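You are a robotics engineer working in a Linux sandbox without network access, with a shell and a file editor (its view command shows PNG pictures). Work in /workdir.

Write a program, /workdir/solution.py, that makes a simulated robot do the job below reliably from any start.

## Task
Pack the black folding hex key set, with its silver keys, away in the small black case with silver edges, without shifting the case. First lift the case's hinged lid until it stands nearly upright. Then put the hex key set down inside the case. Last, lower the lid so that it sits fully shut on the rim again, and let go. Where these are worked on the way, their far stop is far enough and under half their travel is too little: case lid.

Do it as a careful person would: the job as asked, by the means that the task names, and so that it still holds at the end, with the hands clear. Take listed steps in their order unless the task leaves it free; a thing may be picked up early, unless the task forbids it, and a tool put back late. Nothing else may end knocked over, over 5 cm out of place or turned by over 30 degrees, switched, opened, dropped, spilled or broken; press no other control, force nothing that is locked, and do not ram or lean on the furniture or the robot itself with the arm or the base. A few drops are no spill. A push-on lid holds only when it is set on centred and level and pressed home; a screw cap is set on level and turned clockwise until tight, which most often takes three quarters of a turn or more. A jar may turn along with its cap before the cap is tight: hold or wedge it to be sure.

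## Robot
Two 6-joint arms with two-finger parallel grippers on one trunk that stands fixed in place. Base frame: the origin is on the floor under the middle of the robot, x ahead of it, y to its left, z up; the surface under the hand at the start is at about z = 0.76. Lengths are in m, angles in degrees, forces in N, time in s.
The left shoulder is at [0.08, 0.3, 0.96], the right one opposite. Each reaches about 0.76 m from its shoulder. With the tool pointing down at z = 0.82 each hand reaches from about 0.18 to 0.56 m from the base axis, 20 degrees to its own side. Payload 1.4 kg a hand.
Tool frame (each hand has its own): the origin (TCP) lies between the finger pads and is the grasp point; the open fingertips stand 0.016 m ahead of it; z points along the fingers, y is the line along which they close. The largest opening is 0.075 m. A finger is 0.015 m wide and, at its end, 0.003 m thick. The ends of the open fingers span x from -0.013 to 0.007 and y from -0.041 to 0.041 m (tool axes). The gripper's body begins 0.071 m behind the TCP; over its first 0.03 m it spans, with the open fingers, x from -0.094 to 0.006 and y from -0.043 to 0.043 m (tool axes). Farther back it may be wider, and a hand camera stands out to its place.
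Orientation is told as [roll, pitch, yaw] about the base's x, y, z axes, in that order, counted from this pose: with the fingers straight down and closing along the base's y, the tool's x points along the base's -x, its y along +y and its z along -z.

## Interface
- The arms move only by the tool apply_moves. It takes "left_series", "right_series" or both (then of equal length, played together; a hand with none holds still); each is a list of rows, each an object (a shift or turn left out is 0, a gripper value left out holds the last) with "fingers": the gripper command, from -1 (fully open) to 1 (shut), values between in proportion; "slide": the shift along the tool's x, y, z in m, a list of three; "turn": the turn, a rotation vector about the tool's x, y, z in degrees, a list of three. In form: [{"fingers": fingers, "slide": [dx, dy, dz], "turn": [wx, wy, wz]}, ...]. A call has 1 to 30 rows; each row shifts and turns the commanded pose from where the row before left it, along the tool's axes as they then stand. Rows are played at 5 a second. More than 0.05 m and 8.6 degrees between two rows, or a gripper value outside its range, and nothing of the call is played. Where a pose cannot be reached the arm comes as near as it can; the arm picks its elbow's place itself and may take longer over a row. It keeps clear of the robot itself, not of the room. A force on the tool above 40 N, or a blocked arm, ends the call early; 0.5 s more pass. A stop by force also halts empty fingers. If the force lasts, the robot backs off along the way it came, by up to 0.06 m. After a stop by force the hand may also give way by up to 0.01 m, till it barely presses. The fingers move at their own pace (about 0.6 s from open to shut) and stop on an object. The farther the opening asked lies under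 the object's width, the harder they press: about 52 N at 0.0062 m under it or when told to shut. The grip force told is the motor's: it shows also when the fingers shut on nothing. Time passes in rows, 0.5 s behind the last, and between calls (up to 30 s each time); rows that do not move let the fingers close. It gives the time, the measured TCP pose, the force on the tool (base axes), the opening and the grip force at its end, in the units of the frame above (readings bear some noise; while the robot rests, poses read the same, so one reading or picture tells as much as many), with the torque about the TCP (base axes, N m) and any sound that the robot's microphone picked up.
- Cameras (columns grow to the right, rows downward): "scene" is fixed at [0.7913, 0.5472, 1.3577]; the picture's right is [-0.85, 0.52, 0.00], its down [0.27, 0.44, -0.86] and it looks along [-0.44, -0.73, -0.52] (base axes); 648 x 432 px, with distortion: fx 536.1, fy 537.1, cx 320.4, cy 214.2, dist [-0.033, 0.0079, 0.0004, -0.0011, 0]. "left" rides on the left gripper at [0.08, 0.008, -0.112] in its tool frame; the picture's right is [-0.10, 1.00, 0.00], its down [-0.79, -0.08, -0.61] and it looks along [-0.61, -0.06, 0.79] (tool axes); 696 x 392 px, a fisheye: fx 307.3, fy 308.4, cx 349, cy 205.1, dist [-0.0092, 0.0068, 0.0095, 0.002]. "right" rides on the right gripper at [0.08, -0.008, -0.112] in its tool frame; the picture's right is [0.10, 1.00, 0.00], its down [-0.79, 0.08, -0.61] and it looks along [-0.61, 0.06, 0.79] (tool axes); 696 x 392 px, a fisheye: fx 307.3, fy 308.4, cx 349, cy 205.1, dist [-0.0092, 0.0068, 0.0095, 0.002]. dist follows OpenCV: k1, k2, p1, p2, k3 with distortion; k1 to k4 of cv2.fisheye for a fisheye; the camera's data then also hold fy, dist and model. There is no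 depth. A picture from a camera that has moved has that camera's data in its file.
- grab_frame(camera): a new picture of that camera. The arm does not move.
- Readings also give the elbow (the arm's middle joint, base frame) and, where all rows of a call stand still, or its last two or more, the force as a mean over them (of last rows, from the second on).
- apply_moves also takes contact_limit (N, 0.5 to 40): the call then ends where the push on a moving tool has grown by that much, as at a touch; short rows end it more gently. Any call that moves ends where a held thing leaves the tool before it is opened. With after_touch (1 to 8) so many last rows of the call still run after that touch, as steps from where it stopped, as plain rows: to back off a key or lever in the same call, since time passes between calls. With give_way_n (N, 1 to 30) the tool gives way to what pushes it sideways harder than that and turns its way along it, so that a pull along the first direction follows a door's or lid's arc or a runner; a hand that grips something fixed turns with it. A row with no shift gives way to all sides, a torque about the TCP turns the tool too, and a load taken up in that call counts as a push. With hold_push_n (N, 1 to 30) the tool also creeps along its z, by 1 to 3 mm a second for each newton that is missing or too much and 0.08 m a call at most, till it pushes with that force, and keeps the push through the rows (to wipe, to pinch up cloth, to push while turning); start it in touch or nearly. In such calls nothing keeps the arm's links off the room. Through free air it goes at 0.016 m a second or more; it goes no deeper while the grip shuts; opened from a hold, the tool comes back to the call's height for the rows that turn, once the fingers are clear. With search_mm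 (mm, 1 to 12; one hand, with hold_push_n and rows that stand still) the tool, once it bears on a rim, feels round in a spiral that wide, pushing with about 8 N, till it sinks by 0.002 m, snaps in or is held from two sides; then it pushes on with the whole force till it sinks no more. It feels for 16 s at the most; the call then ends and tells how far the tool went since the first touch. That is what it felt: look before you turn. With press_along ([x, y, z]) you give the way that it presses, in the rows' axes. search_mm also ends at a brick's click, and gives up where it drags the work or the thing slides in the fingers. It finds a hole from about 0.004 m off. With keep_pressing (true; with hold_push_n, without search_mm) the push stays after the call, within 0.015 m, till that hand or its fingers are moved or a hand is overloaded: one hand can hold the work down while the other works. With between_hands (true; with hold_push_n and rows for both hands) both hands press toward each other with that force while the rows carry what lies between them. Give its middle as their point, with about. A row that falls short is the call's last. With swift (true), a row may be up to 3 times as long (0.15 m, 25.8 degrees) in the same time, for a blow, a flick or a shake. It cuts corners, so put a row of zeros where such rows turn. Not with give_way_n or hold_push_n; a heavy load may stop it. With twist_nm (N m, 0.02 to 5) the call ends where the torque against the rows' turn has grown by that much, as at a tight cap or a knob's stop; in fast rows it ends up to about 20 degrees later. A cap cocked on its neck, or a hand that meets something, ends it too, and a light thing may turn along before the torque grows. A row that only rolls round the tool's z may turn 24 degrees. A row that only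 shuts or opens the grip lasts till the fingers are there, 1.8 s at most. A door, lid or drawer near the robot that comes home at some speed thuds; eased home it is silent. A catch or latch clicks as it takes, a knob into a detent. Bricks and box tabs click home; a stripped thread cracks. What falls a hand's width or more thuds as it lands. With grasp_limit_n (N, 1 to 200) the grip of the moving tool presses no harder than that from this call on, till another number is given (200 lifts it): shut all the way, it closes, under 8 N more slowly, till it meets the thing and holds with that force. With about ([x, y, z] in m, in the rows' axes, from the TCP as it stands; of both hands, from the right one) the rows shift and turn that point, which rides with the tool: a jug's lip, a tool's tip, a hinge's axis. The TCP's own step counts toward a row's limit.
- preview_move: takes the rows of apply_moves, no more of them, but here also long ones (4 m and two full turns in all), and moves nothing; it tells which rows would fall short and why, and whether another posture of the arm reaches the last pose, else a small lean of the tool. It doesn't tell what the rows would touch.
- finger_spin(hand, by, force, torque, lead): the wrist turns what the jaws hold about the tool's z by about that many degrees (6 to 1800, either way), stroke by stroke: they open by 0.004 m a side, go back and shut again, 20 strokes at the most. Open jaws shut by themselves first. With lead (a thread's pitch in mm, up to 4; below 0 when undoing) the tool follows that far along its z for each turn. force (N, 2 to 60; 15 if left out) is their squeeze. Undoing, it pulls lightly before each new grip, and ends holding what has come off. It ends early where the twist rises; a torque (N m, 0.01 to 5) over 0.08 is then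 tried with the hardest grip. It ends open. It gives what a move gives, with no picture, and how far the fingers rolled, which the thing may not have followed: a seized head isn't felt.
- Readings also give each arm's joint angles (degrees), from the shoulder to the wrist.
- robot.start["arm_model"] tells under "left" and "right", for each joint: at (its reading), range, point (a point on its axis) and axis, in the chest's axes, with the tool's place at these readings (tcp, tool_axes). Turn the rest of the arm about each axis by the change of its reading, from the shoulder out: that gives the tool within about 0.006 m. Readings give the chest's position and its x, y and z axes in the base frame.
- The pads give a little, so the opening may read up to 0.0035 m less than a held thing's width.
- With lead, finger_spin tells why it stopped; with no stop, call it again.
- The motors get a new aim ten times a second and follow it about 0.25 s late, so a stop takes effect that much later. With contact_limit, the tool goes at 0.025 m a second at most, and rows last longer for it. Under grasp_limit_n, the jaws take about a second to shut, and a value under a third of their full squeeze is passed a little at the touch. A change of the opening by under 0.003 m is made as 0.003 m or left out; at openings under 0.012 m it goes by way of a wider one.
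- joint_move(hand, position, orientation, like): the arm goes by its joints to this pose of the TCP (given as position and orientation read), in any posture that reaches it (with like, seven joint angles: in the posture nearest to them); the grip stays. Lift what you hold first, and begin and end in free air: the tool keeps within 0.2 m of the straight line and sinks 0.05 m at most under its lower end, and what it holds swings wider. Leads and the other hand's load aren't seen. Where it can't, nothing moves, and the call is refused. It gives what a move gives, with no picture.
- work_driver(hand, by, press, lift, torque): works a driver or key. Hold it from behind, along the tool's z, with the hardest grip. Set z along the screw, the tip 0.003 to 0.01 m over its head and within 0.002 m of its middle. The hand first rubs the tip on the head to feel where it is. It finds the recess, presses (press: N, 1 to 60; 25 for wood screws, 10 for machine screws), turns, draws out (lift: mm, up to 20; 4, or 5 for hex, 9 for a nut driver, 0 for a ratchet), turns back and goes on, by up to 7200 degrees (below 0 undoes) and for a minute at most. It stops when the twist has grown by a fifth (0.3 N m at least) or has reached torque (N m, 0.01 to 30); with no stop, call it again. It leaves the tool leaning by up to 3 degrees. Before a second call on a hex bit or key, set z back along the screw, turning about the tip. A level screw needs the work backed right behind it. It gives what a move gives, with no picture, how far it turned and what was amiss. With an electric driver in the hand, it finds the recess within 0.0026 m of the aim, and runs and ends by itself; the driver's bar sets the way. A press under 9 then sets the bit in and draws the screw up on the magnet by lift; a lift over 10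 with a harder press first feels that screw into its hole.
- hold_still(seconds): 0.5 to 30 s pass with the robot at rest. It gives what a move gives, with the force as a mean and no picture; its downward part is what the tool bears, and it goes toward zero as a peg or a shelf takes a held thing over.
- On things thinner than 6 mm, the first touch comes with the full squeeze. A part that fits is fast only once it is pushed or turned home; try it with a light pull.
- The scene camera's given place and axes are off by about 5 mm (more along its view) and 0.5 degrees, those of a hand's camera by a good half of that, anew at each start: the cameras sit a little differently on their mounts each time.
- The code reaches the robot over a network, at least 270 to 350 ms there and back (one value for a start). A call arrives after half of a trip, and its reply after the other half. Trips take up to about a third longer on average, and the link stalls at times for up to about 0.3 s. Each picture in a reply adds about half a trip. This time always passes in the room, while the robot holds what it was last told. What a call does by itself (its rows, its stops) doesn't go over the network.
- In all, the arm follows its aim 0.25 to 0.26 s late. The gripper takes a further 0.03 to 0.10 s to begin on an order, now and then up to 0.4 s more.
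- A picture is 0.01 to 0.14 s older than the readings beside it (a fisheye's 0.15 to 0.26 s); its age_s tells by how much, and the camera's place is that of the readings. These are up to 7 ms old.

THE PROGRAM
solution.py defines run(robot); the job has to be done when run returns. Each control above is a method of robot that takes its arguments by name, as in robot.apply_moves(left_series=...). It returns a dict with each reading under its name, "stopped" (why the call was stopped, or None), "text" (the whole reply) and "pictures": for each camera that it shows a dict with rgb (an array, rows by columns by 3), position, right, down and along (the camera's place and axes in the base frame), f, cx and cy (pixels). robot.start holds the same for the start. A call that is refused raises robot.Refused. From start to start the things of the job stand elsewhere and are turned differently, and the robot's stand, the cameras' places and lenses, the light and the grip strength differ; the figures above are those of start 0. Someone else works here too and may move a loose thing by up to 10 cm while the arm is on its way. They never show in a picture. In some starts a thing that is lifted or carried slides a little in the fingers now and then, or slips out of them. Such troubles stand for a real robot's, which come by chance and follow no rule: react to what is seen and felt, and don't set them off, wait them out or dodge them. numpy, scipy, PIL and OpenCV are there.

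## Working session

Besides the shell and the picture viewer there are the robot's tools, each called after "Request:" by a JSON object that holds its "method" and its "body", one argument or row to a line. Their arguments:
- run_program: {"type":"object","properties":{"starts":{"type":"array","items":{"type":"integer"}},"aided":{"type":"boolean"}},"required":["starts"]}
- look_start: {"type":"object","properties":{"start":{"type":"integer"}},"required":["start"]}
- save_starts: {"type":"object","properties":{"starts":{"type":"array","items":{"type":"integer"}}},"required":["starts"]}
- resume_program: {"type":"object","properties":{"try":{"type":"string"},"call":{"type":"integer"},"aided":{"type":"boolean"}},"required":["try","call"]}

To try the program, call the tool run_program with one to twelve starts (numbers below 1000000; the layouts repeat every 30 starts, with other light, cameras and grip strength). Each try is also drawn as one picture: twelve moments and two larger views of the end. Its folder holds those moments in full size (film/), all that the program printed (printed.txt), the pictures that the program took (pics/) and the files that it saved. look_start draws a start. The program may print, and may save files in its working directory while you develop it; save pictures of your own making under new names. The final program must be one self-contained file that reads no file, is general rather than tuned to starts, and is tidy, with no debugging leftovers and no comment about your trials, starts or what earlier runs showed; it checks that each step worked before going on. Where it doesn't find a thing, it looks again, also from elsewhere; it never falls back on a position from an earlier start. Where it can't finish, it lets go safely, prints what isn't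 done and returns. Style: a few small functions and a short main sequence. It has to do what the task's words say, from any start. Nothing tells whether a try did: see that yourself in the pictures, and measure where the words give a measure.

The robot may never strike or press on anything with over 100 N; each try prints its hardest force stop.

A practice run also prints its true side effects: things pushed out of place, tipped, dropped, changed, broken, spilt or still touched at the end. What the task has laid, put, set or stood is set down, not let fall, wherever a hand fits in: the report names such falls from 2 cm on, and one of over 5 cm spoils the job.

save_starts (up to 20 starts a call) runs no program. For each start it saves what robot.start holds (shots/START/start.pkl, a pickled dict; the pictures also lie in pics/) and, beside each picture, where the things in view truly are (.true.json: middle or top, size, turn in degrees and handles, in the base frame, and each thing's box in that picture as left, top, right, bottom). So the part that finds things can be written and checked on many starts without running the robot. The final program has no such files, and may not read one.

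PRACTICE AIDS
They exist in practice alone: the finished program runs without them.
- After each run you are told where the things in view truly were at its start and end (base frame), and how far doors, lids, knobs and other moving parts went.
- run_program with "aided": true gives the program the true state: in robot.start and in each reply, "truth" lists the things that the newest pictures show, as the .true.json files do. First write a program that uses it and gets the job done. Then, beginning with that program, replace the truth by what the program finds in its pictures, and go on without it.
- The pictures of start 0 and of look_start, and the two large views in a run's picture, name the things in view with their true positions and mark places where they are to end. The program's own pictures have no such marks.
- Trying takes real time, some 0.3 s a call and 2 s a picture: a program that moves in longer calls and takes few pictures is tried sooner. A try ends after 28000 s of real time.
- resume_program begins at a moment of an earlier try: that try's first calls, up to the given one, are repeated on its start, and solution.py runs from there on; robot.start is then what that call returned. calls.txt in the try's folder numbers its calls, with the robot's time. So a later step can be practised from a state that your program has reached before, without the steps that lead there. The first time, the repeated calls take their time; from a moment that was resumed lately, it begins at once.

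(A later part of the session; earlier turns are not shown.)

Request:
{"method": "run_program", "body": {
  "starts": [100,101,102,103,104,105,106,107,108,109]
}}

```text
start 100: the program ran to its end; ended at 296 s after 146 calls; force stops 0; side effects: none; picture: runs/031_start100/film.png
truly, at the start (base frame, m): case lid middle [0.606, -0.124, 0.861], turned to -0.0 degrees (shut 0.0, open 88.0); folding hex key set middle [0.474, -0.072, 0.77], turned -57.0 degrees; instrument case middle [0.606, -0.124, 0.805], turned 71.0 degrees; mode switch middle [0.491, -0.386, 0.823], slid to 0.0 (shut 0.0, open 0.016); cycle key middle [0.518, -0.356, 0.82], slid to -0.0 (shut 0.0, open 0.003); close key middle [0.541, -0.333, 0.82], slid to -0.0 (shut 0.0, open 0.003); printed wedge middle [0.347, -0.204, 0.764], turned -135.0 degrees; open key middle [0.564, -0.31, 0.82], slid to -0.0 (shut 0.0, open 0.003); driver power switch middle [0.52, -0.416, 0.823], slid to 0.0 (shut 0.0, open 0.016); claw driver middle [0.537, -0.368, 0.788], turned -135.0 degrees; steel base plate middle [0.39, -0.491, 0.766], turned -135.0 degrees; thickest hex key middle [0.47, -0.079, 0.779], turned to 3.8 degrees (shut 0.0, open 180.0); thick hex key middle [0.477, -0.079, 0.781], turned to 9.0 degrees (shut 0.0, open 180.0); thin hex key middle [0.484, -0.079, 0.782], turned to 13.0 degrees (shut 0.0, open 180.0); thinnest hex key middle [0.489, -0.08, 0.782], turned to 17.0 degrees (shut 0.0, open 180.0); wooden test cylinder middle [0.689, -0.414, 0.815], turned -135.0 degrees
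truly, at the end (base frame, m): case lid middle [0.595, -0.125, 0.861], turned to -0.0 degrees (shut 0.0, open 88.0); folding hex key set middle [0.601, -0.132, 0.775], turned 74.0 degrees; instrument case middle [0.595, -0.125, 0.805], turned 71.0 degrees; printed wedge middle [0.347, -0.204, 0.764], turned -135.0 degrees; mode switch middle [0.491, -0.386, 0.823], slid to 0.0 (shut 0.0, open 0.016); cycle key middle [0.518, -0.356, 0.82], slid to -0.0 (shut 0.0, open 0.003); close key middle [0.541, -0.333, 0.82], slid to -0.0 (shut 0.0, open 0.003); driver power switch middle [0.52, -0.416, 0.823], slid to 0.0 (shut 0.0, open 0.016); open key middle [0.564, -0.31, 0.82], slid to -0.0 (shut 0.0, open 0.003); steel base plate middle [0.39, -0.491, 0.766], turned -135.0 degrees; claw driver middle [0.537, -0.368, 0.788], turned -135.0 degrees
truly, parts that move: case lid turns from 0 (shut) to 88 (open) degrees: -0 at the start, -0 to 76.3 on the way, -0 at the end; mode switch slides from 0 (shut) to 16 (open) mm: 0 at the start, 0 to 0 on the way, 0 at the end; cycle key slides from 0 (shut) to 3 (open) mm: -0 at the start, -0 to -0 on the way, -0 at the end; close key slides from 0 (shut) to 3 (open) mm: -0 at the start, -0 to -0 on the way, -0 at the end; open key slides from 0 (shut) to 3 (open) mm: -0 at the start, -0 to -0 on the way, -0 at the end; driver power switch slides from 0 (shut) to 16 (open) mm: 0 at the start, 0 to 0 on the way, 0 at the end; thickest hex key turns from 0 (shut) to 180 (open) degrees: 3.8 at the start, -0 to 3.8 on the way, -0 at the end; thick hex key turns from 0 (shut) to 180 (open) degrees: 9 at the start, 6.3 to 9 on the way, 6.3 at the end

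start 101: the program ran to its end; ended at 364 s after 186 calls; force stops 0; side effects: none; picture: runs/031_start101/film.png
truly, at the start (base frame, m): case lid middle [0.708, 0.055, 0.861], turned to -0.0 degrees (shut 0.0, open 88.0); folding hex key set middle [0.53, 0.107, 0.77], turned -9.0 degrees; instrument case middle [0.708, 0.054, 0.805], turned -146.0 degrees; mode switch middle [0.455, -0.351, 0.823], slid to 0.0 (shut 0.0, open 0.016); cycle key middle [0.482, -0.321, 0.82], slid to -0.0 (shut 0.0, open 0.003); close key middle [0.506, -0.298, 0.82], slid to -0.0 (shut 0.0, open 0.003); driver power switch middle [0.485, -0.38, 0.823], slid to 0.0 (shut 0.0, open 0.016); claw driver middle [0.502, -0.332, 0.788], turned -135.0 degrees; open key middle [0.529, -0.274, 0.82], slid to -0.0 (shut 0.0, open 0.003); printed wedge middle [0.312, -0.169, 0.764], turned -135.0 degrees; steel base plate middle [0.354, -0.456, 0.766], turned -135.0 degrees; thinnest hex key middle [0.546, 0.113, 0.782], turned to 17.0 degrees (shut 0.0, open 180.0); thin hex key middle [0.541, 0.11, 0.782], turned to 13.0 degrees (shut 0.0, open 180.0); thick hex key middle [0.537, 0.105, 0.781], turned to 9.0 degrees (shut 0.0, open 180.0); thickest hex key middle [0.532, 0.099, 0.779], turned to 3.8 degrees (shut 0.0, open 180.0); wooden test cylinder middle [0.654, -0.378, 0.815], turned -135.0 degrees
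truly, at the end (base frame, m): case lid middle [0.716, 0.051, 0.861], turned to -0.0 degrees (shut 0.0, open 88.0); folding hex key set middle [0.719, 0.048, 0.78], turned -157.0 degrees; instrument case middle [0.716, 0.051, 0.805], turned -152.0 degrees; mode switch middle [0.455, -0.351, 0.823], slid to 0.0 (shut 0.0, open 0.016); cycle key middle [0.482, -0.321, 0.82], slid to -0.0 (shut 0.0, open 0.003); driver power switch middle [0.485, -0.38, 0.823], slid to 0.0 (shut 0.0, open 0.016); close key middle [0.506, -0.298, 0.82], slid to -0.0 (shut 0.0, open 0.003); printed wedge middle [0.312, -0.169, 0.764], turned -135.0 degrees; open key middle [0.529, -0.274, 0.82], slid to -0.0 (shut 0.0, open 0.003); steel base plate middle [0.354, -0.456, 0.766], turned -135.0 degrees; claw driver middle [0.502, -0.332, 0.788], turned -135.0 degrees; plain carton middle [0.413, -0.694, 1.02], turned -107.0 degrees; wooden test cylinder middle [0.654, -0.378, 0.815], turned -135.0 degrees; supply carton middle [0.423, -0.689, 0.894], turned -107.0 degrees; flat mailer middle [0.439, -0.612, 0.781], turned -107.0 degrees
truly, parts that move: case lid turns from 0 (shut) to 88 (open) degrees: -0 at the start, -0 to 88 on the way, -0 at the end; mode switch slides from 0 (shut) to 16 (open) mm: 0 at the start, 0 to 0 on the way, 0 at the end; cycle key slides from 0 (shut) to 3 (open) mm: -0 at the start, -0 to -0 on the way, -0 at the end; close key slides from 0 (shut) to 3 (open) mm: -0 at the start, -0 to -0 on the way, -0 at the end; driver power switch slides from 0 (shut) to 16 (open) mm: 0 at the start, 0 to 0 on the way, 0 at the end; open key slides from 0 (shut) to 3 (open) mm: -0 at the start, -0 to -0 on the way, -0 at the end; thinnest hex key turns from 0 (shut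) to 180 (open) degrees: 17 at the start, 14.5 to 17 on the way, 14.5 at the end; thin hex key turns from 0 (shut) to 180 (open) degrees: 13 at the start, 11.7 to 13 on the way, 11.7 at the end
opening the lid: stopped in row 3 (left hand): the held thing left the tool; the commanded pose is now the measured one
opening the lid: stopped in row 1 (left hand): the held thing left the tool; the commanded pose is now the measured one
putting the hex key set in: stopped (left hand): the held thing left the tool; the commanded pose is now the measured one

start 102: the program ran to its end; ended at 334 s after 166 calls; force stops 0; side effects: none; picture: runs/031_start102/film.png
truly, at the start (base frame, m): case lid middle [0.392, -0.253, 0.861], turned to -0.0 degrees (shut 0.0, open 88.0); folding hex key set middle [0.381, -0.124, 0.77], turned -163.0 degrees; instrument case middle [0.392, -0.253, 0.805], turned -135.0 degrees; mode switch middle [0.42, -0.386, 0.823], slid to 0.0 (shut 0.0, open 0.016); printed wedge middle [0.276, -0.204, 0.764], turned -135.0 degrees; cycle key middle [0.447, -0.356, 0.82], slid to -0.0 (shut 0.0, open 0.003); close key middle [0.47, -0.333, 0.82], slid to -0.0 (shut 0.0, open 0.003); driver power switch middle [0.45, -0.416, 0.823], slid to 0.0 (shut 0.0, open 0.016); claw driver middle [0.467, -0.368, 0.788], turned -135.0 degrees; open key middle [0.494, -0.31, 0.82], slid to -0.0 (shut 0.0, open 0.003); thinnest hex key middle [0.37, -0.137, 0.782], turned to 17.0 degrees (shut 0.0, open 180.0); thin hex key middle [0.372, -0.131, 0.782], turned to 13.0 degrees (shut 0.0, open 180.0); thick hex key middle [0.374, -0.125, 0.781], turned to 9.0 degrees (shut 0.0, open 180.0); thickest hex key middle [0.375, -0.118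, 0.779], turned to 3.8 degrees (shut 0.0, open 180.0); steel base plate middle [0.319, -0.491, 0.766], turned -135.0 degrees; wooden test cylinder middle [0.619, -0.414, 0.815], turned -135.0 degrees
truly, at the end (base frame, m): case lid middle [0.393, -0.254, 0.861], turned to -0.0 degrees (shut 0.0, open 88.0); folding hex key set middle [0.406, -0.253, 0.775], turned -134.0 degrees; instrument case middle [0.393, -0.254, 0.805], turned -136.0 degrees; mode switch middle [0.42, -0.386, 0.823], slid to 0.0 (shut 0.0, open 0.016); cycle key middle [0.447, -0.356, 0.82], slid to -0.0 (shut 0.0, open 0.003); thinnest hex key middle [0.402, -0.27, 0.787], turned to 16.7 degrees (shut 0.0, open 180.0); thin hex key middle [0.401, -0.264, 0.787], turned to 12.5 degrees (shut 0.0, open 180.0); thick hex key middle [0.4, -0.258, 0.785], turned to 7.5 degrees (shut 0.0, open 180.0); close key middle [0.47, -0.333, 0.82], slid to -0.0 (shut 0.0, open 0.003); thickest hex key middle [0.398, -0.25, 0.782], turned to 0.0 degrees (shut 0.0, open 180.0); driver power switch middle [0.45, -0.416, 0.823], slid to 0.0 (shut 0.0, open 0.016); open key middle [0.494, -0.31, 0.82], slid to -0.0 (shut 0.0, open 0.003); printed wedge middle [0.276, -0.204, 0.764], turned -135.0 degrees; claw driver middle [0.467, -0.368, 0.788], turned -135.0 degrees; steel base plate middle [0.319, -0.491, 0.766], turned -135.0 degrees; wooden test cylinder middle [0.619, -0.414, 0.815], turned -135.0 degrees
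truly, parts that move: case lid turns from 0 (shut) to 88 (open) degrees: -0 at the start, -0 to 88 on the way, -0 at the end; mode switch slides from 0 (shut) to 16 (open) mm: 0 at the start, 0 to 0 on the way, 0 at the end; cycle key slides from 0 (shut) to 3 (open) mm: -0 at the start, -0 to -0 on the way, -0 at the end; close key slides from 0 (shut) to 3 (open) mm: -0 at the start, -0 to -0 on the way, -0 at the end; driver power switch slides from 0 (shut) to 16 (open) mm: 0 at the start, 0 to 0 on the way, 0 at the end; open key slides from 0 (shut) to 3 (open) mm: -0 at the start, -0 to -0 on the way, -0 at the end; thinnest hex key turns from 0 (shut) to 180 (open) degrees: 17 at the start, 16.7 to 17 on the way, 16.7 at the end; thin hex key turns from 0 (shut) to 180 (open) degrees: 13 at the start, 12.5 to 13 on the way, 12.5 at the end

start 103: the program ran to its end; ended at 366 s after 198 calls; force stops 0; side effects: none; picture: runs/031_start103/film.png
truly, at the start (base frame, m): case lid middle [0.589, -0.03, 0.861], turned to -0.0 degrees (shut 0.0, open 88.0); folding hex key set middle [0.61, 0.122, 0.77], turned -18.0 degrees; instrument case middle [0.589, -0.03, 0.805], turned -30.0 degrees; mode switch middle [0.455, -0.351, 0.823], slid to 0.0 (shut 0.0, open 0.016); cycle key middle [0.482, -0.321, 0.82], slid to -0.0 (shut 0.0, open 0.003); close key middle [0.506, -0.298, 0.82], slid to -0.0 (shut 0.0, open 0.003); driver power switch middle [0.485, -0.38, 0.823], slid to 0.0 (shut 0.0, open 0.016); claw driver middle [0.502, -0.332, 0.788], turned -135.0 degrees; open key middle [0.529, -0.274, 0.82], slid to -0.0 (shut 0.0, open 0.003); steel base plate middle [0.354, -0.456, 0.766], turned -135.0 degrees; printed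 wedge middle [0.312, -0.169, 0.764], turned -135.0 degrees; wooden test cylinder middle [0.654, -0.378, 0.815], turned -135.0 degrees; thickest hex key middle [0.611, 0.114, 0.779], turned to 3.8 degrees (shut 0.0, open 180.0); thick hex key middle [0.617, 0.119, 0.781], turned to 9.0 degrees (shut 0.0, open 180.0); thin hex key middle [0.622, 0.122, 0.782], turned to 13.0 degrees (shut 0.0, open 180.0); thinnest hex key middle [0.626, 0.126, 0.782], turned to 17.0 degrees (shut 0.0, open 180.0)
truly, at the end (base frame, m): case lid middle [0.585, -0.028, 0.861], turned to -0.0 degrees (shut 0.0, open 88.0); instrument case middle [0.585, -0.028, 0.805], turned -32.0 degrees; mode switch middle [0.455, -0.351, 0.823], slid to 0.0 (shut 0.0, open 0.016); cycle key middle [0.482, -0.321, 0.82], slid to -0.0 (shut 0.0, open 0.003); driver power switch middle [0.485, -0.38, 0.823], slid to 0.0 (shut 0.0, open 0.016); close key middle [0.506, -0.298, 0.82], slid to -0.0 (shut 0.0, open 0.003); open key middle [0.529, -0.274, 0.82], slid to -0.0 (shut 0.0, open 0.003); steel base plate middle [0.354, -0.456, 0.766], turned -135.0 degrees; claw driver middle [0.502, -0.332, 0.788], turned -135.0 degrees; plain carton middle [0.413, -0.694, 1.02], turned -107.0 degrees
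truly, parts that move: case lid turns from 0 (shut) to 88 (open) degrees: -0 at the start, -0 to 88 on the way, -0 at the end; mode switch slides from 0 (shut) to 16 (open) mm: 0 at the start, 0 to 0 on the way, 0 at the end; cycle key slides from 0 (shut) to 3 (open) mm: -0 at the start, -0 to -0 on the way, -0 at the end; close key slides from 0 (shut) to 3 (open) mm: -0 at the start, -0 to -0 on the way, -0 at the end; driver power switch slides from 0 (shut) to 16 (open) mm: 0 at the start, 0 to 0 on the way, 0 at the end; open key slides from 0 (shut) to 3 (open) mm: -0 at the start, -0 to -0 on the way, -0 at the end; thickest hex key turns from 0 (shut) to 180 (open) degrees: 3.8 at the start, 0.5 to 3.8 on the way, 0.5 at the end; thick hex key turns from 0 (shut) to 180 (open) degrees: 9 at the start, 7.8 to 9 on the way, 7.8 at the end
opening the lid: stopped in row 3 (right hand): the held thing left the tool; the commanded pose is now the measured one

start 104: the program ran to its end; ended at 352 s after 187 calls; force stops 0; side effects: none; picture: runs/031_start104/film.png
truly, at the start (base frame, m): case lid middle [0.649, 0.075, 0.861], turned to -0.0 degrees (shut 0.0, open 88.0); folding hex key set middle [0.665, 0.285, 0.77], turned 20.0 degrees; instrument case middle [0.649, 0.075, 0.805], turned -71.0 degrees; mode switch middle [0.42, -0.315, 0.823], slid to 0.0 (shut 0.0, open 0.016); cycle key middle [0.447, -0.286, 0.82], slid to -0.0 (shut 0.0, open 0.003); driver power switch middle [0.45, -0.345, 0.823], slid to 0.0 (shut 0.0, open 0.016); close key middle [0.47, -0.262, 0.82], slid to -0.0 (shut 0.0, open 0.003); claw driver middle [0.467, -0.297, 0.788], turned -135.0 degrees; open key middle [0.494, -0.239, 0.82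], slid to -0.0 (shut 0.0, open 0.003); steel base plate middle [0.319, -0.421, 0.766], turned -135.0 degrees; wooden test cylinder middle [0.619, -0.343, 0.815], turned -135.0 degrees; printed wedge middle [0.276, -0.134, 0.764], turned -135.0 degrees; flat mailer middle [0.403, -0.576, 0.781], turned -107.0 degrees; thickest hex key middle [0.672, 0.28, 0.779], turned to 3.8 degrees (shut 0.0, open 180.0); thick hex key middle [0.673, 0.287, 0.781], turned to 9.0 degrees (shut 0.0, open 180.0); driver mains cord middle [0.667, -0.416, 0.917]
truly, at the end (base frame, m): case lid middle [0.648, 0.078, 0.861], turned to -0.0 degrees (shut 0.0, open 88.0); instrument case middle [0.649, 0.077, 0.805], turned -72.0 degrees; mode switch middle [0.42, -0.315, 0.823], slid to 0.0 (shut 0.0, open 0.016); cycle key middle [0.447, -0.286, 0.82], slid to -0.0 (shut 0.0, open 0.003); driver power switch middle [0.45, -0.345, 0.823], slid to 0.0 (shut 0.0, open 0.016); close key middle [0.47, -0.262, 0.82], slid to -0.0 (shut 0.0, open 0.003); open key middle [0.494, -0.239, 0.82], slid to -0.0 (shut 0.0, open 0.003); steel base plate middle [0.319, -0.421, 0.766], turned -135.0 degrees; claw driver middle [0.467, -0.297, 0.788], turned -135.0 degrees; printed wedge middle [0.276, -0.134, 0.764], turned -135.0 degrees; plain carton middle [0.378, -0.658, 1.02], turned -107.0 degrees; supply carton middle [0.388, -0.654, 0.894], turned -107.0 degrees; flat mailer middle [0.403, -0.576, 0.781], turned -107.0 degrees; wooden test cylinder middle [0.619, -0.343, 0.815], turned -135.0 degrees; driver mains cord middle [0.667, -0.416, 0.917]
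truly, parts that move: case lid turns from 0 (shut) to 88 (open) degrees: -0 at the start, -0 to 88 on the way, -0 at the end; mode switch slides from 0 (shut) to 16 (open) mm: 0 at the start, 0 to 0 on the way, 0 at the end; cycle key slides from 0 (shut) to 3 (open) mm: -0 at the start, -0 to -0 on the way, -0 at the end; driver power switch slides from 0 (shut) to 16 (open) mm: 0 at the start, 0 to 0 on the way, 0 at the end; close key slides from 0 (shut) to 3 (open) mm: -0 at the start, -0 to -0 on the way, -0 at the end; open key slides from 0 (shut) to 3 (open) mm: -0 at the start, -0 to -0 on the way, -0 at the end; thickest hex key turns from 0 (shut) to 180 (open) degrees: 3.8 at the start, -0 to 3.8 on the way, -0 at the end; thick hex key turns from 0 (shut) to 180 (open) degrees: 9 at the start, 6 to 9 on the way, 6 at the end
opening the lid: stopped in row 4 (left hand): the held thing left the tool; the commanded pose is now the measured one

start 105: the program ran to its end; ended at 309 s after 170 calls; force stops 0; side effects: none; picture: runs/031_start105/film.png
truly, at the start (base frame, m): case lid middle [0.678, 0.178, 0.861], turned to -0.0 degrees (shut 0.0, open 88.0); folding hex key set middle [0.559, 0.034, 0.77], turned 23.0 degrees; instrument case middle [0.678, 0.177, 0.805], turned 177.0 degrees; mode switch middle [0.455, -0.351, 0.823], slid to 0.0 (shut 0.0, open 0.016); cycle key middle [0.482, -0.321, 0.82], slid to -0.0 (shut 0.0, open 0.003); close key middle [0.506, -0.298, 0.82], slid to -0.0 (shut 0.0, open 0.003); driver power switch middle [0.485, -0.38, 0.823], slid to 0.0 (shut 0.0, open 0.016); claw driver middle [0.502, -0.332, 0.788], turned -135.0 degrees; open key middle [0.529, -0.274, 0.82], slid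 to -0.0 (shut 0.0, open 0.003); printed wedge middle [0.312, -0.169, 0.764], turned -135.0 degrees; steel base plate middle [0.354, -0.456, 0.766], turned -135.0 degrees; wooden test cylinder middle [0.654, -0.378, 0.815], turned -135.0 degrees; thinnest hex key middle [0.569, 0.048, 0.782], turned to 17.0 degrees (shut 0.0, open 180.0); thin hex key middle [0.567, 0.042, 0.782], turned to 13.0 degrees (shut 0.0, open 180.0); flat mailer middle [0.439, -0.612, 0.781], turned -107.0 degrees; thick hex key middle [0.566, 0.036, 0.781], turned to 9.0 degrees (shut 0.0, open 180.0)
truly, at the end (base frame, m): case lid middle [0.677, 0.178, 0.861], turned to -0.0 degrees (shut 0.0, open 88.0); instrument case middle [0.677, 0.178, 0.805], turned 176.0 degrees; mode switch middle [0.455, -0.351, 0.823], slid to 0.0 (shut 0.0, open 0.016); cycle key middle [0.482, -0.321, 0.82], slid to -0.0 (shut 0.0, open 0.003); driver power switch middle [0.485, -0.38, 0.823], slid to 0.0 (shut 0.0, open 0.016); close key middle [0.506, -0.298, 0.82], slid to -0.0 (shut 0.0, open 0.003); printed wedge middle [0.312, -0.169, 0.764], turned -135.0 degrees; open key middle [0.529, -0.274, 0.82], slid to -0.0 (shut 0.0, open 0.003); steel base plate middle [0.354, -0.456, 0.766], turned -135.0 degrees; claw driver middle [0.502, -0.332, 0.788], turned -135.0 degrees; plain carton middle [0.413, -0.694, 1.02], turned -107.0 degrees
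truly, parts that move: case lid turns from 0 (shut) to 88 (open) degrees: -0 at the start, -0 to 88 on the way, -0 at the end; mode switch slides from 0 (shut) to 16 (open) mm: 0 at the start, 0 to 0 on the way, 0 at the end; cycle key slides from 0 (shut) to 3 (open) mm: -0 at the start, -0 to -0 on the way, -0 at the end; close key slides from 0 (shut) to 3 (open) mm: -0 at the start, -0 to -0 on the way, -0 at the end; driver power switch slides from 0 (shut) to 16 (open) mm: 0 at the start, 0 to 0 on the way, 0 at the end; open key slides from 0 (shut) to 3 (open) mm: -0 at the start, -0 to -0 on the way, -0 at the end; thinnest hex key turns from 0 (shut) to 180 (open) degrees: 17 at the start, 16.7 to 17 on the way, 16.7 at the end; thin hex key turns from 0 (shut) to 180 (open) degrees: 13 at the start, 12.4 to 13 on the way, 12.4 at the end

start 106: the program ran to its end; ended at 480 s after 226 calls; force stops 0; side effects: none; picture: runs/031_start106/film.png
truly, at the start (base frame, m): case lid middle [0.442, -0.029, 0.861], turned to -0.0 degrees (shut 0.0, open 88.0); folding hex key set middle [0.308, -0.088, 0.77], turned -167.0 degrees; instrument case middle [0.442, -0.029, 0.805], turned -71.0 degrees; cycle key middle [0.412, -0.321, 0.82], slid to -0.0 (shut 0.0, open 0.003); close key middle [0.435, -0.298, 0.82], slid to -0.0 (shut 0.0, open 0.003); mode switch middle [0.385, -0.351, 0.823], slid to 0.0 (shut 0.0, open 0.016); open key middle [0.458, -0.274, 0.82], slid to -0.0 (shut 0.0, open 0.003); driver power switch middle [0.414, -0.38, 0.823], slid to 0.0 (shut 0.0, open 0.016); claw driver middle [0.431, -0.332, 0.788], turned -135.0 degrees; wooden test cylinder middle [0.583, -0.378, 0.815], turned -135.0 degrees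; steel base plate middle [0.284, -0.456, 0.766], turned -135.0 degrees; printed wedge middle [0.241, -0.169, 0.764], turned -135.0 degrees; thinnest hex key middle [0.295, -0.1, 0.782], turned to 17.0 degrees (shut 0.0, open 180.0); thin hex key middle [0.298, -0.095, 0.782], turned to 13.0 degrees (shut 0.0, open 180.0); thick hex key middle [0.3, -0.089, 0.781], turned to 9.0 degrees (shut 0.0, open 180.0); thickest hex key middle [0.302, -0.082, 0.779], turned to 3.8 degrees (shut 0.0, open 180.0)
truly, at the end (base frame, m): case lid middle [0.43, -0.106, 0.861], turned to -0.0 degrees (shut 0.0, open 88.0); instrument case middle [0.43, -0.106, 0.805], turned -72.0 degrees; mode switch middle [0.385, -0.351, 0.823], slid to 0.0 (shut 0.0, open 0.016); cycle key middle [0.412, -0.321, 0.82], slid to -0.0 (shut 0.0, open 0.003); driver power switch middle [0.414, -0.38, 0.823], slid to 0.0 (shut 0.0, open 0.016); close key middle [0.435, -0.298, 0.82], slid to -0.0 (shut 0.0, open 0.003); open key middle [0.458, -0.274, 0.82], slid to -0.0 (shut 0.0, open 0.003); claw driver middle [0.431, -0.332, 0.788], turned -135.0 degrees; printed wedge middle [0.241, -0.169, 0.764], turned -135.0 degrees; steel base plate middle [0.284, -0.456, 0.766], turned -135.0 degrees; plain carton middle [0.342, -0.694, 1.02], turned -107.0 degrees; wooden test cylinder middle [0.583, -0.378, 0.815], turned -135.0 degrees; driver mains cord middle [0.631, -0.451, 0.917]; supply carton middle [0.352, -0.689, 0.894], turned -107.0 degrees; flat mailer middle [0.368, -0.612, 0.781], turned -107.0 degrees
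truly, parts that move: case lid turns from 0 (shut) to 88 (open) degrees: -0 at the start, -0 to 88 on the way, -0 at the end; cycle key slides from 0 (shut) to 3 (open) mm: -0 at the start, -0 to -0 on the way, -0 at the end; close key slides from 0 (shut) to 3 (open) mm: -0 at the start, -0 to -0 on the way, -0 at the end; mode switch slides from 0 (shut) to 16 (open) mm: 0 at the start, 0 to 0 on the way, 0 at the end; open key slides from 0 (shut) to 3 (open) mm: -0 at the start, -0 to -0 on the way, -0 at the end; driver power switch slides from 0 (shut) to 16 (open) mm: 0 at the start, 0 to 0 on the way, 0 at the end; thinnest hex key turns from 0 (shut) to 180 (open) degrees: 17 at the start, 16.6 to 17 on the way, 16.6 at the end; thin hex key turns from 0 (shut) to 180 (open) degrees: 13 at the start, 12.3 to 13 on the way, 12.3 at the end
opening the lid: stopped in row 5 (right hand): the held thing left the tool; the commanded pose is now the measured one
putting the hex key set in: the hex key set was not clearly seen from close by
putting the hex key set in: the fingers did not shut on the hex key set as it was seen
putting the hex key set in: the hex key set was not where it had been
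putting the hex key set in: the hex key set stands the other way round
putting the hex key set in: the arm fell short
putting the hex key set in: the arm fell short
putting the hex key set in: the arm fell short

start 107: the program ran to its end; ended at 356 s after 189 calls; force stops 0; side effects: none; picture: runs/031_start107/film.png
truly, at the start (base frame, m): case lid middle [0.706, 0.033, 0.861], turned to -0.0 degrees (shut 0.0, open 88.0); folding hex key set middle [0.602, 0.121, 0.77], turned -87.0 degrees; instrument case middle [0.706, 0.033, 0.805], turned -102.0 degrees; cycle key middle [0.518, -0.356, 0.82], slid to -0.0 (shut 0.0, open 0.003); close key middle [0.541, -0.333, 0.82], slid to -0.0 (shut 0.0, open 0.003); printed wedge middle [0.347, -0.204, 0.764], turned -135.0 degrees; open key middle [0.564, -0.31, 0.82], slid to -0.0 (shut 0.0, open 0.003); claw driver middle [0.537, -0.368, 0.788], turned -135.0 degrees; steel base plate middle [0.39, -0.491, 0.766], turned -135.0 degrees; thickest hex key middle [0.595, 0.117, 0.779], turned to 3.8 degrees (shut 0.0, open 180.0); thick hex key middle [0.601, 0.113, 0.781], turned to 9.0 degrees (shut 0.0, open 180.0); thin hex key middle [0.607, 0.11, 0.782], turned to 13.0 degrees (shut 0.0, open 180.0); thinnest hex key middle [0.611, 0.107, 0.782], turned to 17.0 degrees (shut 0.0, open 180.0); wooden test cylinder middle [0.689, -0.414, 0.815], turned -135.0 degrees; flat mailer middle [0.474, -0.647, 0.781], turned -107.0 degrees; driver mains cord middle [0.737, -0.487, 0.917]
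truly, at the end (base frame, m): case lid middle [0.708, 0.033, 0.861], turned to -0.0 degrees (shut 0.0, open 88.0); instrument case middle [0.708, 0.033, 0.805], turned -103.0 degrees; printed wedge middle [0.347, -0.204, 0.764], turned -135.0 degrees; mode switch middle [0.491, -0.386, 0.823], slid to 0.0 (shut 0.0, open 0.016); cycle key middle [0.518, -0.356, 0.82], slid to -0.0 (shut 0.0, open 0.003); close key middle [0.541, -0.333, 0.82], slid to -0.0 (shut 0.0, open 0.003); driver power switch middle [0.52, -0.416, 0.823], slid to 0.0 (shut 0.0, open 0.016); open key middle [0.564, -0.31, 0.82], slid to -0.0 (shut 0.0, open 0.003); steel base plate middle [0.39, -0.491, 0.766], turned -135.0 degrees; claw driver middle [0.537, -0.368, 0.788], turned -135.0 degrees
truly, parts that move: case lid turns from 0 (shut) to 88 (open) degrees: -0 at the start, -0 to 88 on the way, -0 at the end; cycle key slides from 0 (shut) to 3 (open) mm: -0 at the start, -0 to -0 on the way, -0 at the end; close key slides from 0 (shut) to 3 (open) mm: -0 at the start, -0 to -0 on the way, -0 at the end; open key slides from 0 (shut) to 3 (open) mm: -0 at the start, -0 to -0 on the way, -0 at the end; thickest hex key turns from 0 (shut) to 180 (open) degrees: 3.8 at the start, -0 to 3.8 on the way, -0 at the end; thick hex key turns from 0 (shut) to 180 (open) degrees: 9 at the start, 5.9 to 9 on the way, 5.9 at the end; thin hex key turns from 0 (shut) to 180 (open) degrees: 13 at the start, 12.1 to 13 on the way, 12.1 at the end; thinnest hex key turns from 0 (shut) to 180 (open) degrees: 17 at the start, 16.4 to 17 on the way, 16.4 at the end

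start 108: the program ran to its end; ended at 398 s after 190 calls; force stops 0; side effects: none; picture: runs/031_start108/film.png
truly, at the start (base frame, m): case lid middle [0.532, 0.017, 0.861], turned to -0.0 degrees (shut 0.0, open 88.0); folding hex key set middle [0.391, -0.057, 0.77], turned -123.0 degrees; instrument case middle [0.532, 0.017, 0.805], turned 72.0 degrees; cycle key middle [0.412, -0.321, 0.82], slid to -0.0 (shut 0.0, open 0.003); close key middle [0.435, -0.298, 0.82], slid to -0.0 (shut 0.0, open 0.003); mode switch middle [0.385, -0.351, 0.823], slid to 0.0 (shut 0.0, open 0.016); open key middle [0.458, -0.274, 0.82], slid to -0.0 (shut 0.0, open 0.003); driver power switch middle [0.414, -0.38, 0.823], slid to 0.0 (shut 0.0, open 0.016); claw driver middle [0.431, -0.332, 0.788], turned -135.0 degrees; wooden test cylinder middle [0.583, -0.378, 0.815], turned -135.0 degrees; steel base plate middle [0.284, -0.456, 0.766], turned -135.0 degrees; printed wedge middle [0.241, -0.169, 0.764], turned -135.0 degrees; thinnest hex key middle [0.39, -0.074, 0.782], turned to 17.0 degrees (shut 0.0, open 180.0); thin hex key middle [0.389, -0.069, 0.782], turned to 13.0 degrees (shut 0.0, open 180.0); thick hex key middle [0.386, -0.063, 0.781], turned to 9.0 degrees (shut 0.0, open 180.0); thickest hex key middle [0.383, -0.057, 0.779], turned to 3.8 degrees (shut 0.0, open 180.0)
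truly, at the end (base frame, m): case lid middle [0.529, 0.023, 0.861], turned to -0.0 degrees (shut 0.0, open 88.0); instrument case middle [0.529, 0.023, 0.805], turned 72.0 degrees; mode switch middle [0.385, -0.351, 0.823], slid to 0.0 (shut 0.0, open 0.016); cycle key middle [0.412, -0.321, 0.82], slid to -0.0 (shut 0.0, open 0.003); driver power switch middle [0.414, -0.38, 0.823], slid to 0.0 (shut 0.0, open 0.016); close key middle [0.435, -0.298, 0.82], slid to -0.0 (shut 0.0, open 0.003); open key middle [0.458, -0.274, 0.82], slid to -0.0 (shut 0.0, open 0.003); claw driver middle [0.431, -0.332, 0.788], turned -135.0 degrees; printed wedge middle [0.241, -0.169, 0.764], turned -135.0 degrees; steel base plate middle [0.284, -0.456, 0.766], turned -135.0 degrees; plain carton middle [0.342, -0.694, 1.02], turned -107.0 degrees; wooden test cylinder middle [0.583, -0.378, 0.815], turned -135.0 degrees; driver mains cord middle [0.631, -0.451, 0.917]; supply carton middle [0.352, -0.689, 0.894], turned -107.0 degrees; flat mailer middle [0.368, -0.612, 0.781], turned -107.0 degrees
truly, parts that move: case lid turns from 0 (shut) to 88 (open) degrees: -0 at the start, -0 to 88 on the way, -0 at the end; cycle key slides from 0 (shut) to 3 (open) mm: -0 at the start, -0 to -0 on the way, -0 at the end; close key slides from 0 (shut) to 3 (open) mm: -0 at the start, -0 to -0 on the way, -0 at the end; mode switch slides from 0 (shut) to 16 (open) mm: 0 at the start, 0 to 0 on the way, 0 at the end; open key slides from 0 (shut) to 3 (open) mm: -0 at the start, -0 to -0 on the way, -0 at the end; driver power switch slides from 0 (shut) to 16 (open) mm: 0 at the start, 0 to 0 on the way, 0 at the end; thinnest hex key turns from 0 (shut) to 180 (open) degrees: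 17 at the start, 16.8 to 17 on the way, 16.8 at the end; thin hex key turns from 0 (shut) to 180 (open) degrees: 13 at the start, 12.6 to 13 on the way, 12.6 at the end
opening the lid: stopped in row 5 (left hand): the held thing left the tool; the commanded pose is now the measured one
putting the hex key set in: stopped in row 11 (right hand): the held thing left the tool; the commanded pose is now the measured one

start 109: the program ran to its end; ended at 327 s after 173 calls; force stops 0; side effects: none; picture: runs/031_start109/film.png
truly, at the start (base frame, m): case lid middle [0.601, -0.072, 0.861], turned to -0.0 degrees (shut 0.0, open 88.0); folding hex key set middle [0.398, -0.009, 0.77], turned 1.0 degrees; instrument case middle [0.601, -0.072, 0.805], turned 28.0 degrees; mode switch middle [0.455, -0.351, 0.823], slid to 0.0 (shut 0.0, open 0.016); cycle key middle [0.482, -0.321, 0.82], slid to -0.0 (shut 0.0, open 0.003); close key middle [0.506, -0.298, 0.82], slid to -0.0 (shut 0.0, open 0.003); claw driver middle [0.502, -0.332, 0.788], turned -135.0 degrees; open key middle [0.529, -0.274, 0.82], slid to -0.0 (shut 0.0, open 0.003); steel base plate middle [0.354, -0.456, 0.766], turned -135.0 degrees; printed wedge middle [0.312, -0.169, 0.764], turned -135.0 degrees; wooden test cylinder middle [0.654, -0.378, 0.815], turned -135.0 degrees; thickest hex key middle [0.402, -0.016, 0.779], turned to 3.8 degrees (shut 0.0, open 180.0); thick hex key middle [0.406, -0.01, 0.781], turned to 9.0 degrees (shut 0.0, open 180.0); thin hex key middle [0.409, -0.004, 0.782], turned to 13.0 degrees (shut 0.0, open 180.0); thinnest hex key middle [0.413, 0.0, 0.782], turned to 17.0 degrees (shut 0.0, open 180.0); flat mailer middle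 [0.439, -0.612, 0.781], turned -107.0 degrees
truly, at the end (base frame, m): case lid middle [0.596, -0.072, 0.861], turned to -0.0 degrees (shut 0.0, open 88.0); instrument case middle [0.596, -0.072, 0.805], turned 26.0 degrees; mode switch middle [0.455, -0.351, 0.823], slid to 0.0 (shut 0.0, open 0.016); cycle key middle [0.482, -0.321, 0.82], slid to -0.0 (shut 0.0, open 0.003); driver power switch middle [0.485, -0.38, 0.823], slid to 0.0 (shut 0.0, open 0.016); close key middle [0.506, -0.298, 0.82], slid to -0.0 (shut 0.0, open 0.003); printed wedge middle [0.312, -0.169, 0.764], turned -135.0 degrees; open key middle [0.529, -0.274, 0.82], slid to -0.0 (shut 0.0, open 0.003); steel base plate middle [0.354, -0.456, 0.766], turned -135.0 degrees; claw driver middle [0.502, -0.332, 0.788], turned -135.0 degrees; plain carton middle [0.413, -0.694, 1.02], turned -107.0 degrees
truly, parts that move: case lid turns from 0 (shut) to 88 (open) degrees: -0 at the start, -0 to 88 on the way, -0 at the end; mode switch slides from 0 (shut) to 16 (open) mm: 0 at the start, 0 to 0 on the way, 0 at the end; cycle key slides from 0 (shut) to 3 (open) mm: -0 at the start, -0 to -0 on the way, -0 at the end; close key slides from 0 (shut) to 3 (open) mm: -0 at the start, -0 to -0 on the way, -0 at the end; open key slides from 0 (shut) to 3 (open) mm: -0 at the start, -0 to -0 on the way, -0 at the end; thickest hex key turns from 0 (shut) to 180 (open) degrees: 3.8 at the start, 0.5 to 3.8 on the way, 0.5 at the end; thick hex key turns from 0 (shut) to 180 (open) degrees: 9 at the start, 7 to 9 on the way, 7 at the end; thin hex key turns from 0 (shut) to 180 (open) degrees: 13 at the start, 12.3 to 13 on the way, 12.3 at the end
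opening the lid: the case was not clearly seen from close by
opening the lid: stopped in row 10 (left hand): the held thing left the tool; the commanded pose is now the measured one
putting the hex key set in: stopped in row 13 (right hand): the held thing left the tool; the commanded pose is now the measured one
```

View /workdir/runs/031_start100/film.png

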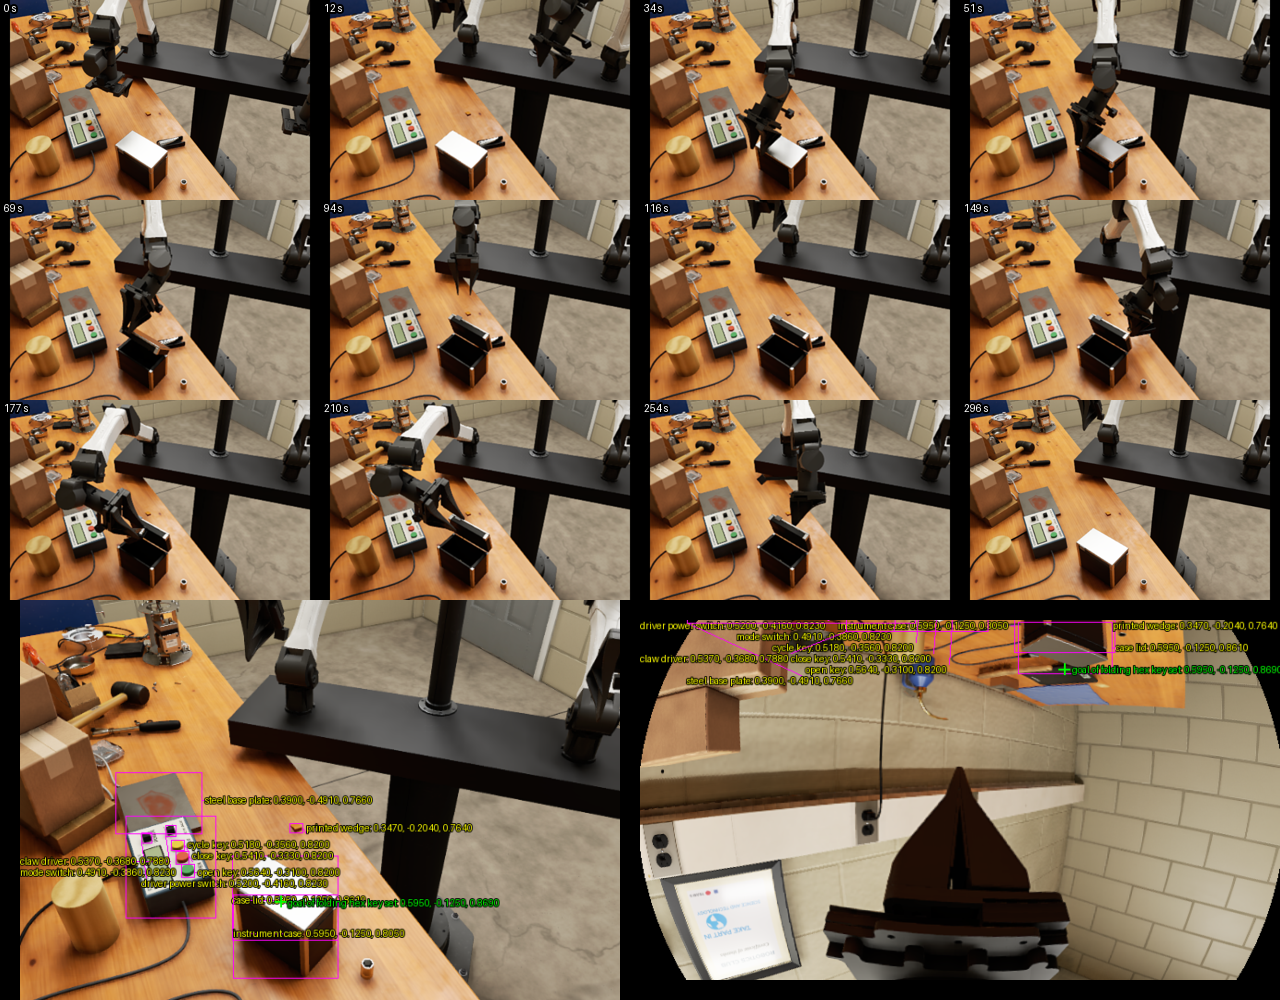

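```bash
cd /workdir && ls runs/031_start100 runs/031_start100/pics runs/031_start100/film | head -90; head -c 1500 runs/031_start100/calls.txt
```

```text
runs/031_start100:
calls.txt
film
film.png
pics
printed.txt
solution.py

runs/031_start100/film:
00_0s.png
01_12s.png
02_34s.png
03_51s.png
04_69s.png
05_94s.png
06_116s.png
07_149s.png
08_177s.png
09_210s.png
10_254s.png
11_296s.png

runs/031_start100/pics:
000_left.json
000_left.png
000_right.json
000_right.png
000_scene.json
000_scene.png
003_scene.json
003_scene.png
004_scene.json
004_scene.png
007_left.json
007_left.png
010_scene.json
010_scene.png
014_right.json
014_right.png
020_right.json
020_right.png
024_right.json
024_right.png
061_right.json
061_right.png
064_scene.json
064_scene.png
069_right.json
069_right.png
074_right.json
074_right.png
079_right.json
079_right.png
084_right.json
084_right.png
092_right.json
092_right.png
098_right.json
098_right.png
100_right.json
100_right.png
105_right.json
105_right.png
107_right.json
107_right.png
112_right.json
112_right.png
114_right.json
114_right.png
119_right.json
119_right.png
121_right.json
121_right.png
135_scene.json
135_scene.png
140_right.json
140_right.png
146_right.json
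146_right.png
149_right.json
149_right.png
176_right.json
176_right.png
1 1.8 s joint_move
2 3.7 s joint_move
3 4.0 s grab_frame
4 6.9 s grab_frame
5 9.8 s joint_move
6 11.6 s hold_still
7 12.0 s grab_frame
8 15.5 s joint_move
9 15.8 s grab_frame
10 19.8 s joint_move
11 21.7 s hold_still
12 22.1 s grab_frame
13 24.5 s apply_moves
14 25.8 s joint_move
15 27.9 s apply_moves
16 29.8 s hold_still
17 30.2 s grab_frame
18 32.2 s apply_moves
19 34.1 s hold_still
20 34.4 s grab_frame
21 36.2 s apply_moves
22 37.2 s apply_moves
23 39.3 s apply_moves
24 41.9 s apply_moves
25 44.6 s apply_moves
26 46.1 s apply_moves
27 48.2 s apply_moves
28 50.6 s apply_moves
29 53.5 s apply_moves
30 56.1 s apply_moves
31 59.2 s apply_moves
32 62.5 s apply_moves
33 65.8 s apply_moves
34 68.7 s apply_moves
35 71.7 s apply_moves
36 74.6 s apply_moves
37 77.9 s apply_moves
38 81.1 s apply_moves
39 84.9 s apply_moves
40 88.2 s apply_moves
41 89.4 s apply_moves
42 91.6 s apply_moves
43 92.7 s joint_move
44 94.0 s joint_move
45 95.1 s joint_move
46 97.0 s hold_still
47 97.3 s grab_frame
48 106.2 s joint_move
49 106.5 s grab_frame
50 116.0 s apply_moves
51 118.1 s joint_move
52 120.0 s hold_still
53 120.5 s grab_frame
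54 124.3 s apply_moves
55 125.5 s joint_move
56 127.3 s hold_still
57 127.6 s grab_frame
58 129.9 s apply_moves
59 131.2 s apply_moves
60 133.1 s hold_still
61 133.5 s grab_frame
62 136.3 s apply_moves
63 137.6 s apply_moves
64 139.4 s hold_still
65 139.7 s grab_frame
66 142.9 s apply_moves
67 144.2 s apply_moves
68 146.1 s hold_still
69 149.2 s apply_moves
70 151.1 
```

```bash
cd /workdir && cat dev/mont.py; for s in 101 108 109 106; do echo == $s; grep -n -v -E "apply_moves$|hold_still$|grab_frame$|joint_move$" runs/031_start$s/calls.txt | head; ls runs/031_start$s/film | tr '\n' ' '; echo; done
```

```text
import sys,cv2,numpy as np
out=sys.argv[1];cols=int(sys.argv[2]);sc=float(sys.argv[3]);fs=sys.argv[4:]
ims=[]
for f in fs:
    im=cv2.imread(f); im=cv2.resize(im,None,fx=sc,fy=sc,interpolation=cv2.INTER_CUBIC if sc>1 else cv2.INTER_AREA)
    cv2.putText(im,'/'.join(f.split('/')[-3:]).replace('/pics','').replace('.png',''),(5,15),0,0.5,(0,255,0),1); ims.append(im)
H=max(i.shape[0] for i in ims);W=max(i.shape[1] for i in ims)
ims=[cv2.copyMakeBorder(i,0,H-i.shape[0],0,W-i.shape[1],0) for i in ims]
while len(ims)%cols: ims.append(ims[0]*0)
cv2.imwrite(out,np.vstack([np.hstack(ims[i:i+cols]) for i in range(0,len(ims),cols)]))
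== 101
00_0s.png 01_15s.png 02_35s.png 03_59s.png 04_85s.png 05_103s.png 06_130s.png 07_154s.png 08_200s.png 09_258s.png 10_303s.png 11_364s.png 
== 108
00_0s.png 01_15s.png 02_37s.png 03_55s.png 04_79s.png 05_110s.png 06_141s.png 07_176s.png 08_232s.png 09_273s.png 10_333s.png 11_398s.png 
== 109
00_0s.png 01_8s.png 02_31s.png 03_47s.png 04_73s.png 05_91s.png 06_117s.png 07_146s.png 08_186s.png 09_221s.png 10_280s.png 11_327s.png 
== 106
00_0s.png 01_14s.png 02_38s.png 03_63s.png 04_85s.png 05_115s.png 06_154s.png 07_206s.png 08_256s.png 09_318s.png 10_393s.png 11_480s.png 
```

View /workdir/runs/031_start108/film.png

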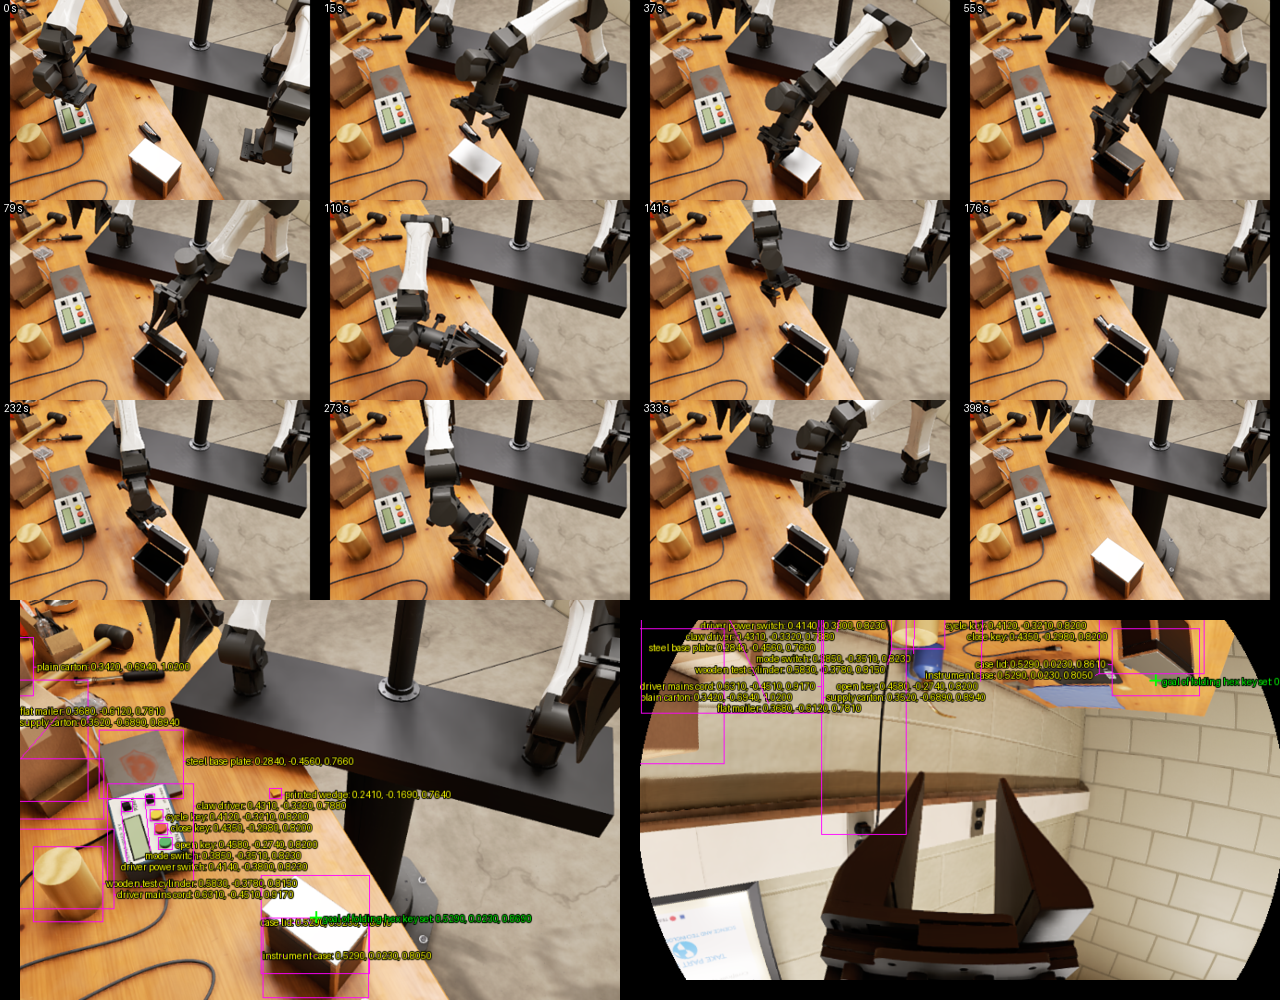

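```bash
cd /workdir && cat > dev/chk.py <<'E'
# montage per try: last scene picture of the program (lid open), first hand picture after it, last film frame
import sys,glob,cv2,numpy as np,os,re
rows=[]
for d in sys.argv[1:]:
    pics=sorted(glob.glob(d+'/pics/*.png'))
    sc=[p for p in pics if 'scene' in p][-1]
    after=[p for p in pics if p>sc and 'scene' not in p][:1] or [sc]
    last=sorted(glob.glob(d+'/film/*.png'))[-1]
    ims=[]
    for f in [sc]+after+[last]:
        im=cv2.imread(f);im=cv2.resize(im,(330,200),interpolation=cv2.INTER_AREA) if f!=after[0] else cv2.resize((255*(im/255.)**0.6).astype(np.uint8)[:,100:600],(255,200),interpolation=cv2.INTER_AREA)
        ims.append(im)
    r=np.hstack(ims);r=cv2.resize(r,(915,200));cv2.putText(r,d.split('/')[-1],(5,15),0,0.5,(0,255,0),2);rows.append(r)
while len(rows)%2: rows.append(rows[0]*0)
cv2.imwrite('viz/a.png',np.vstack([np.hstack(rows[i:i+2]) for i in range(0,len(rows),2)]))
E
python3 dev/chk.py runs/031_start*
```

```text
(no output)
```

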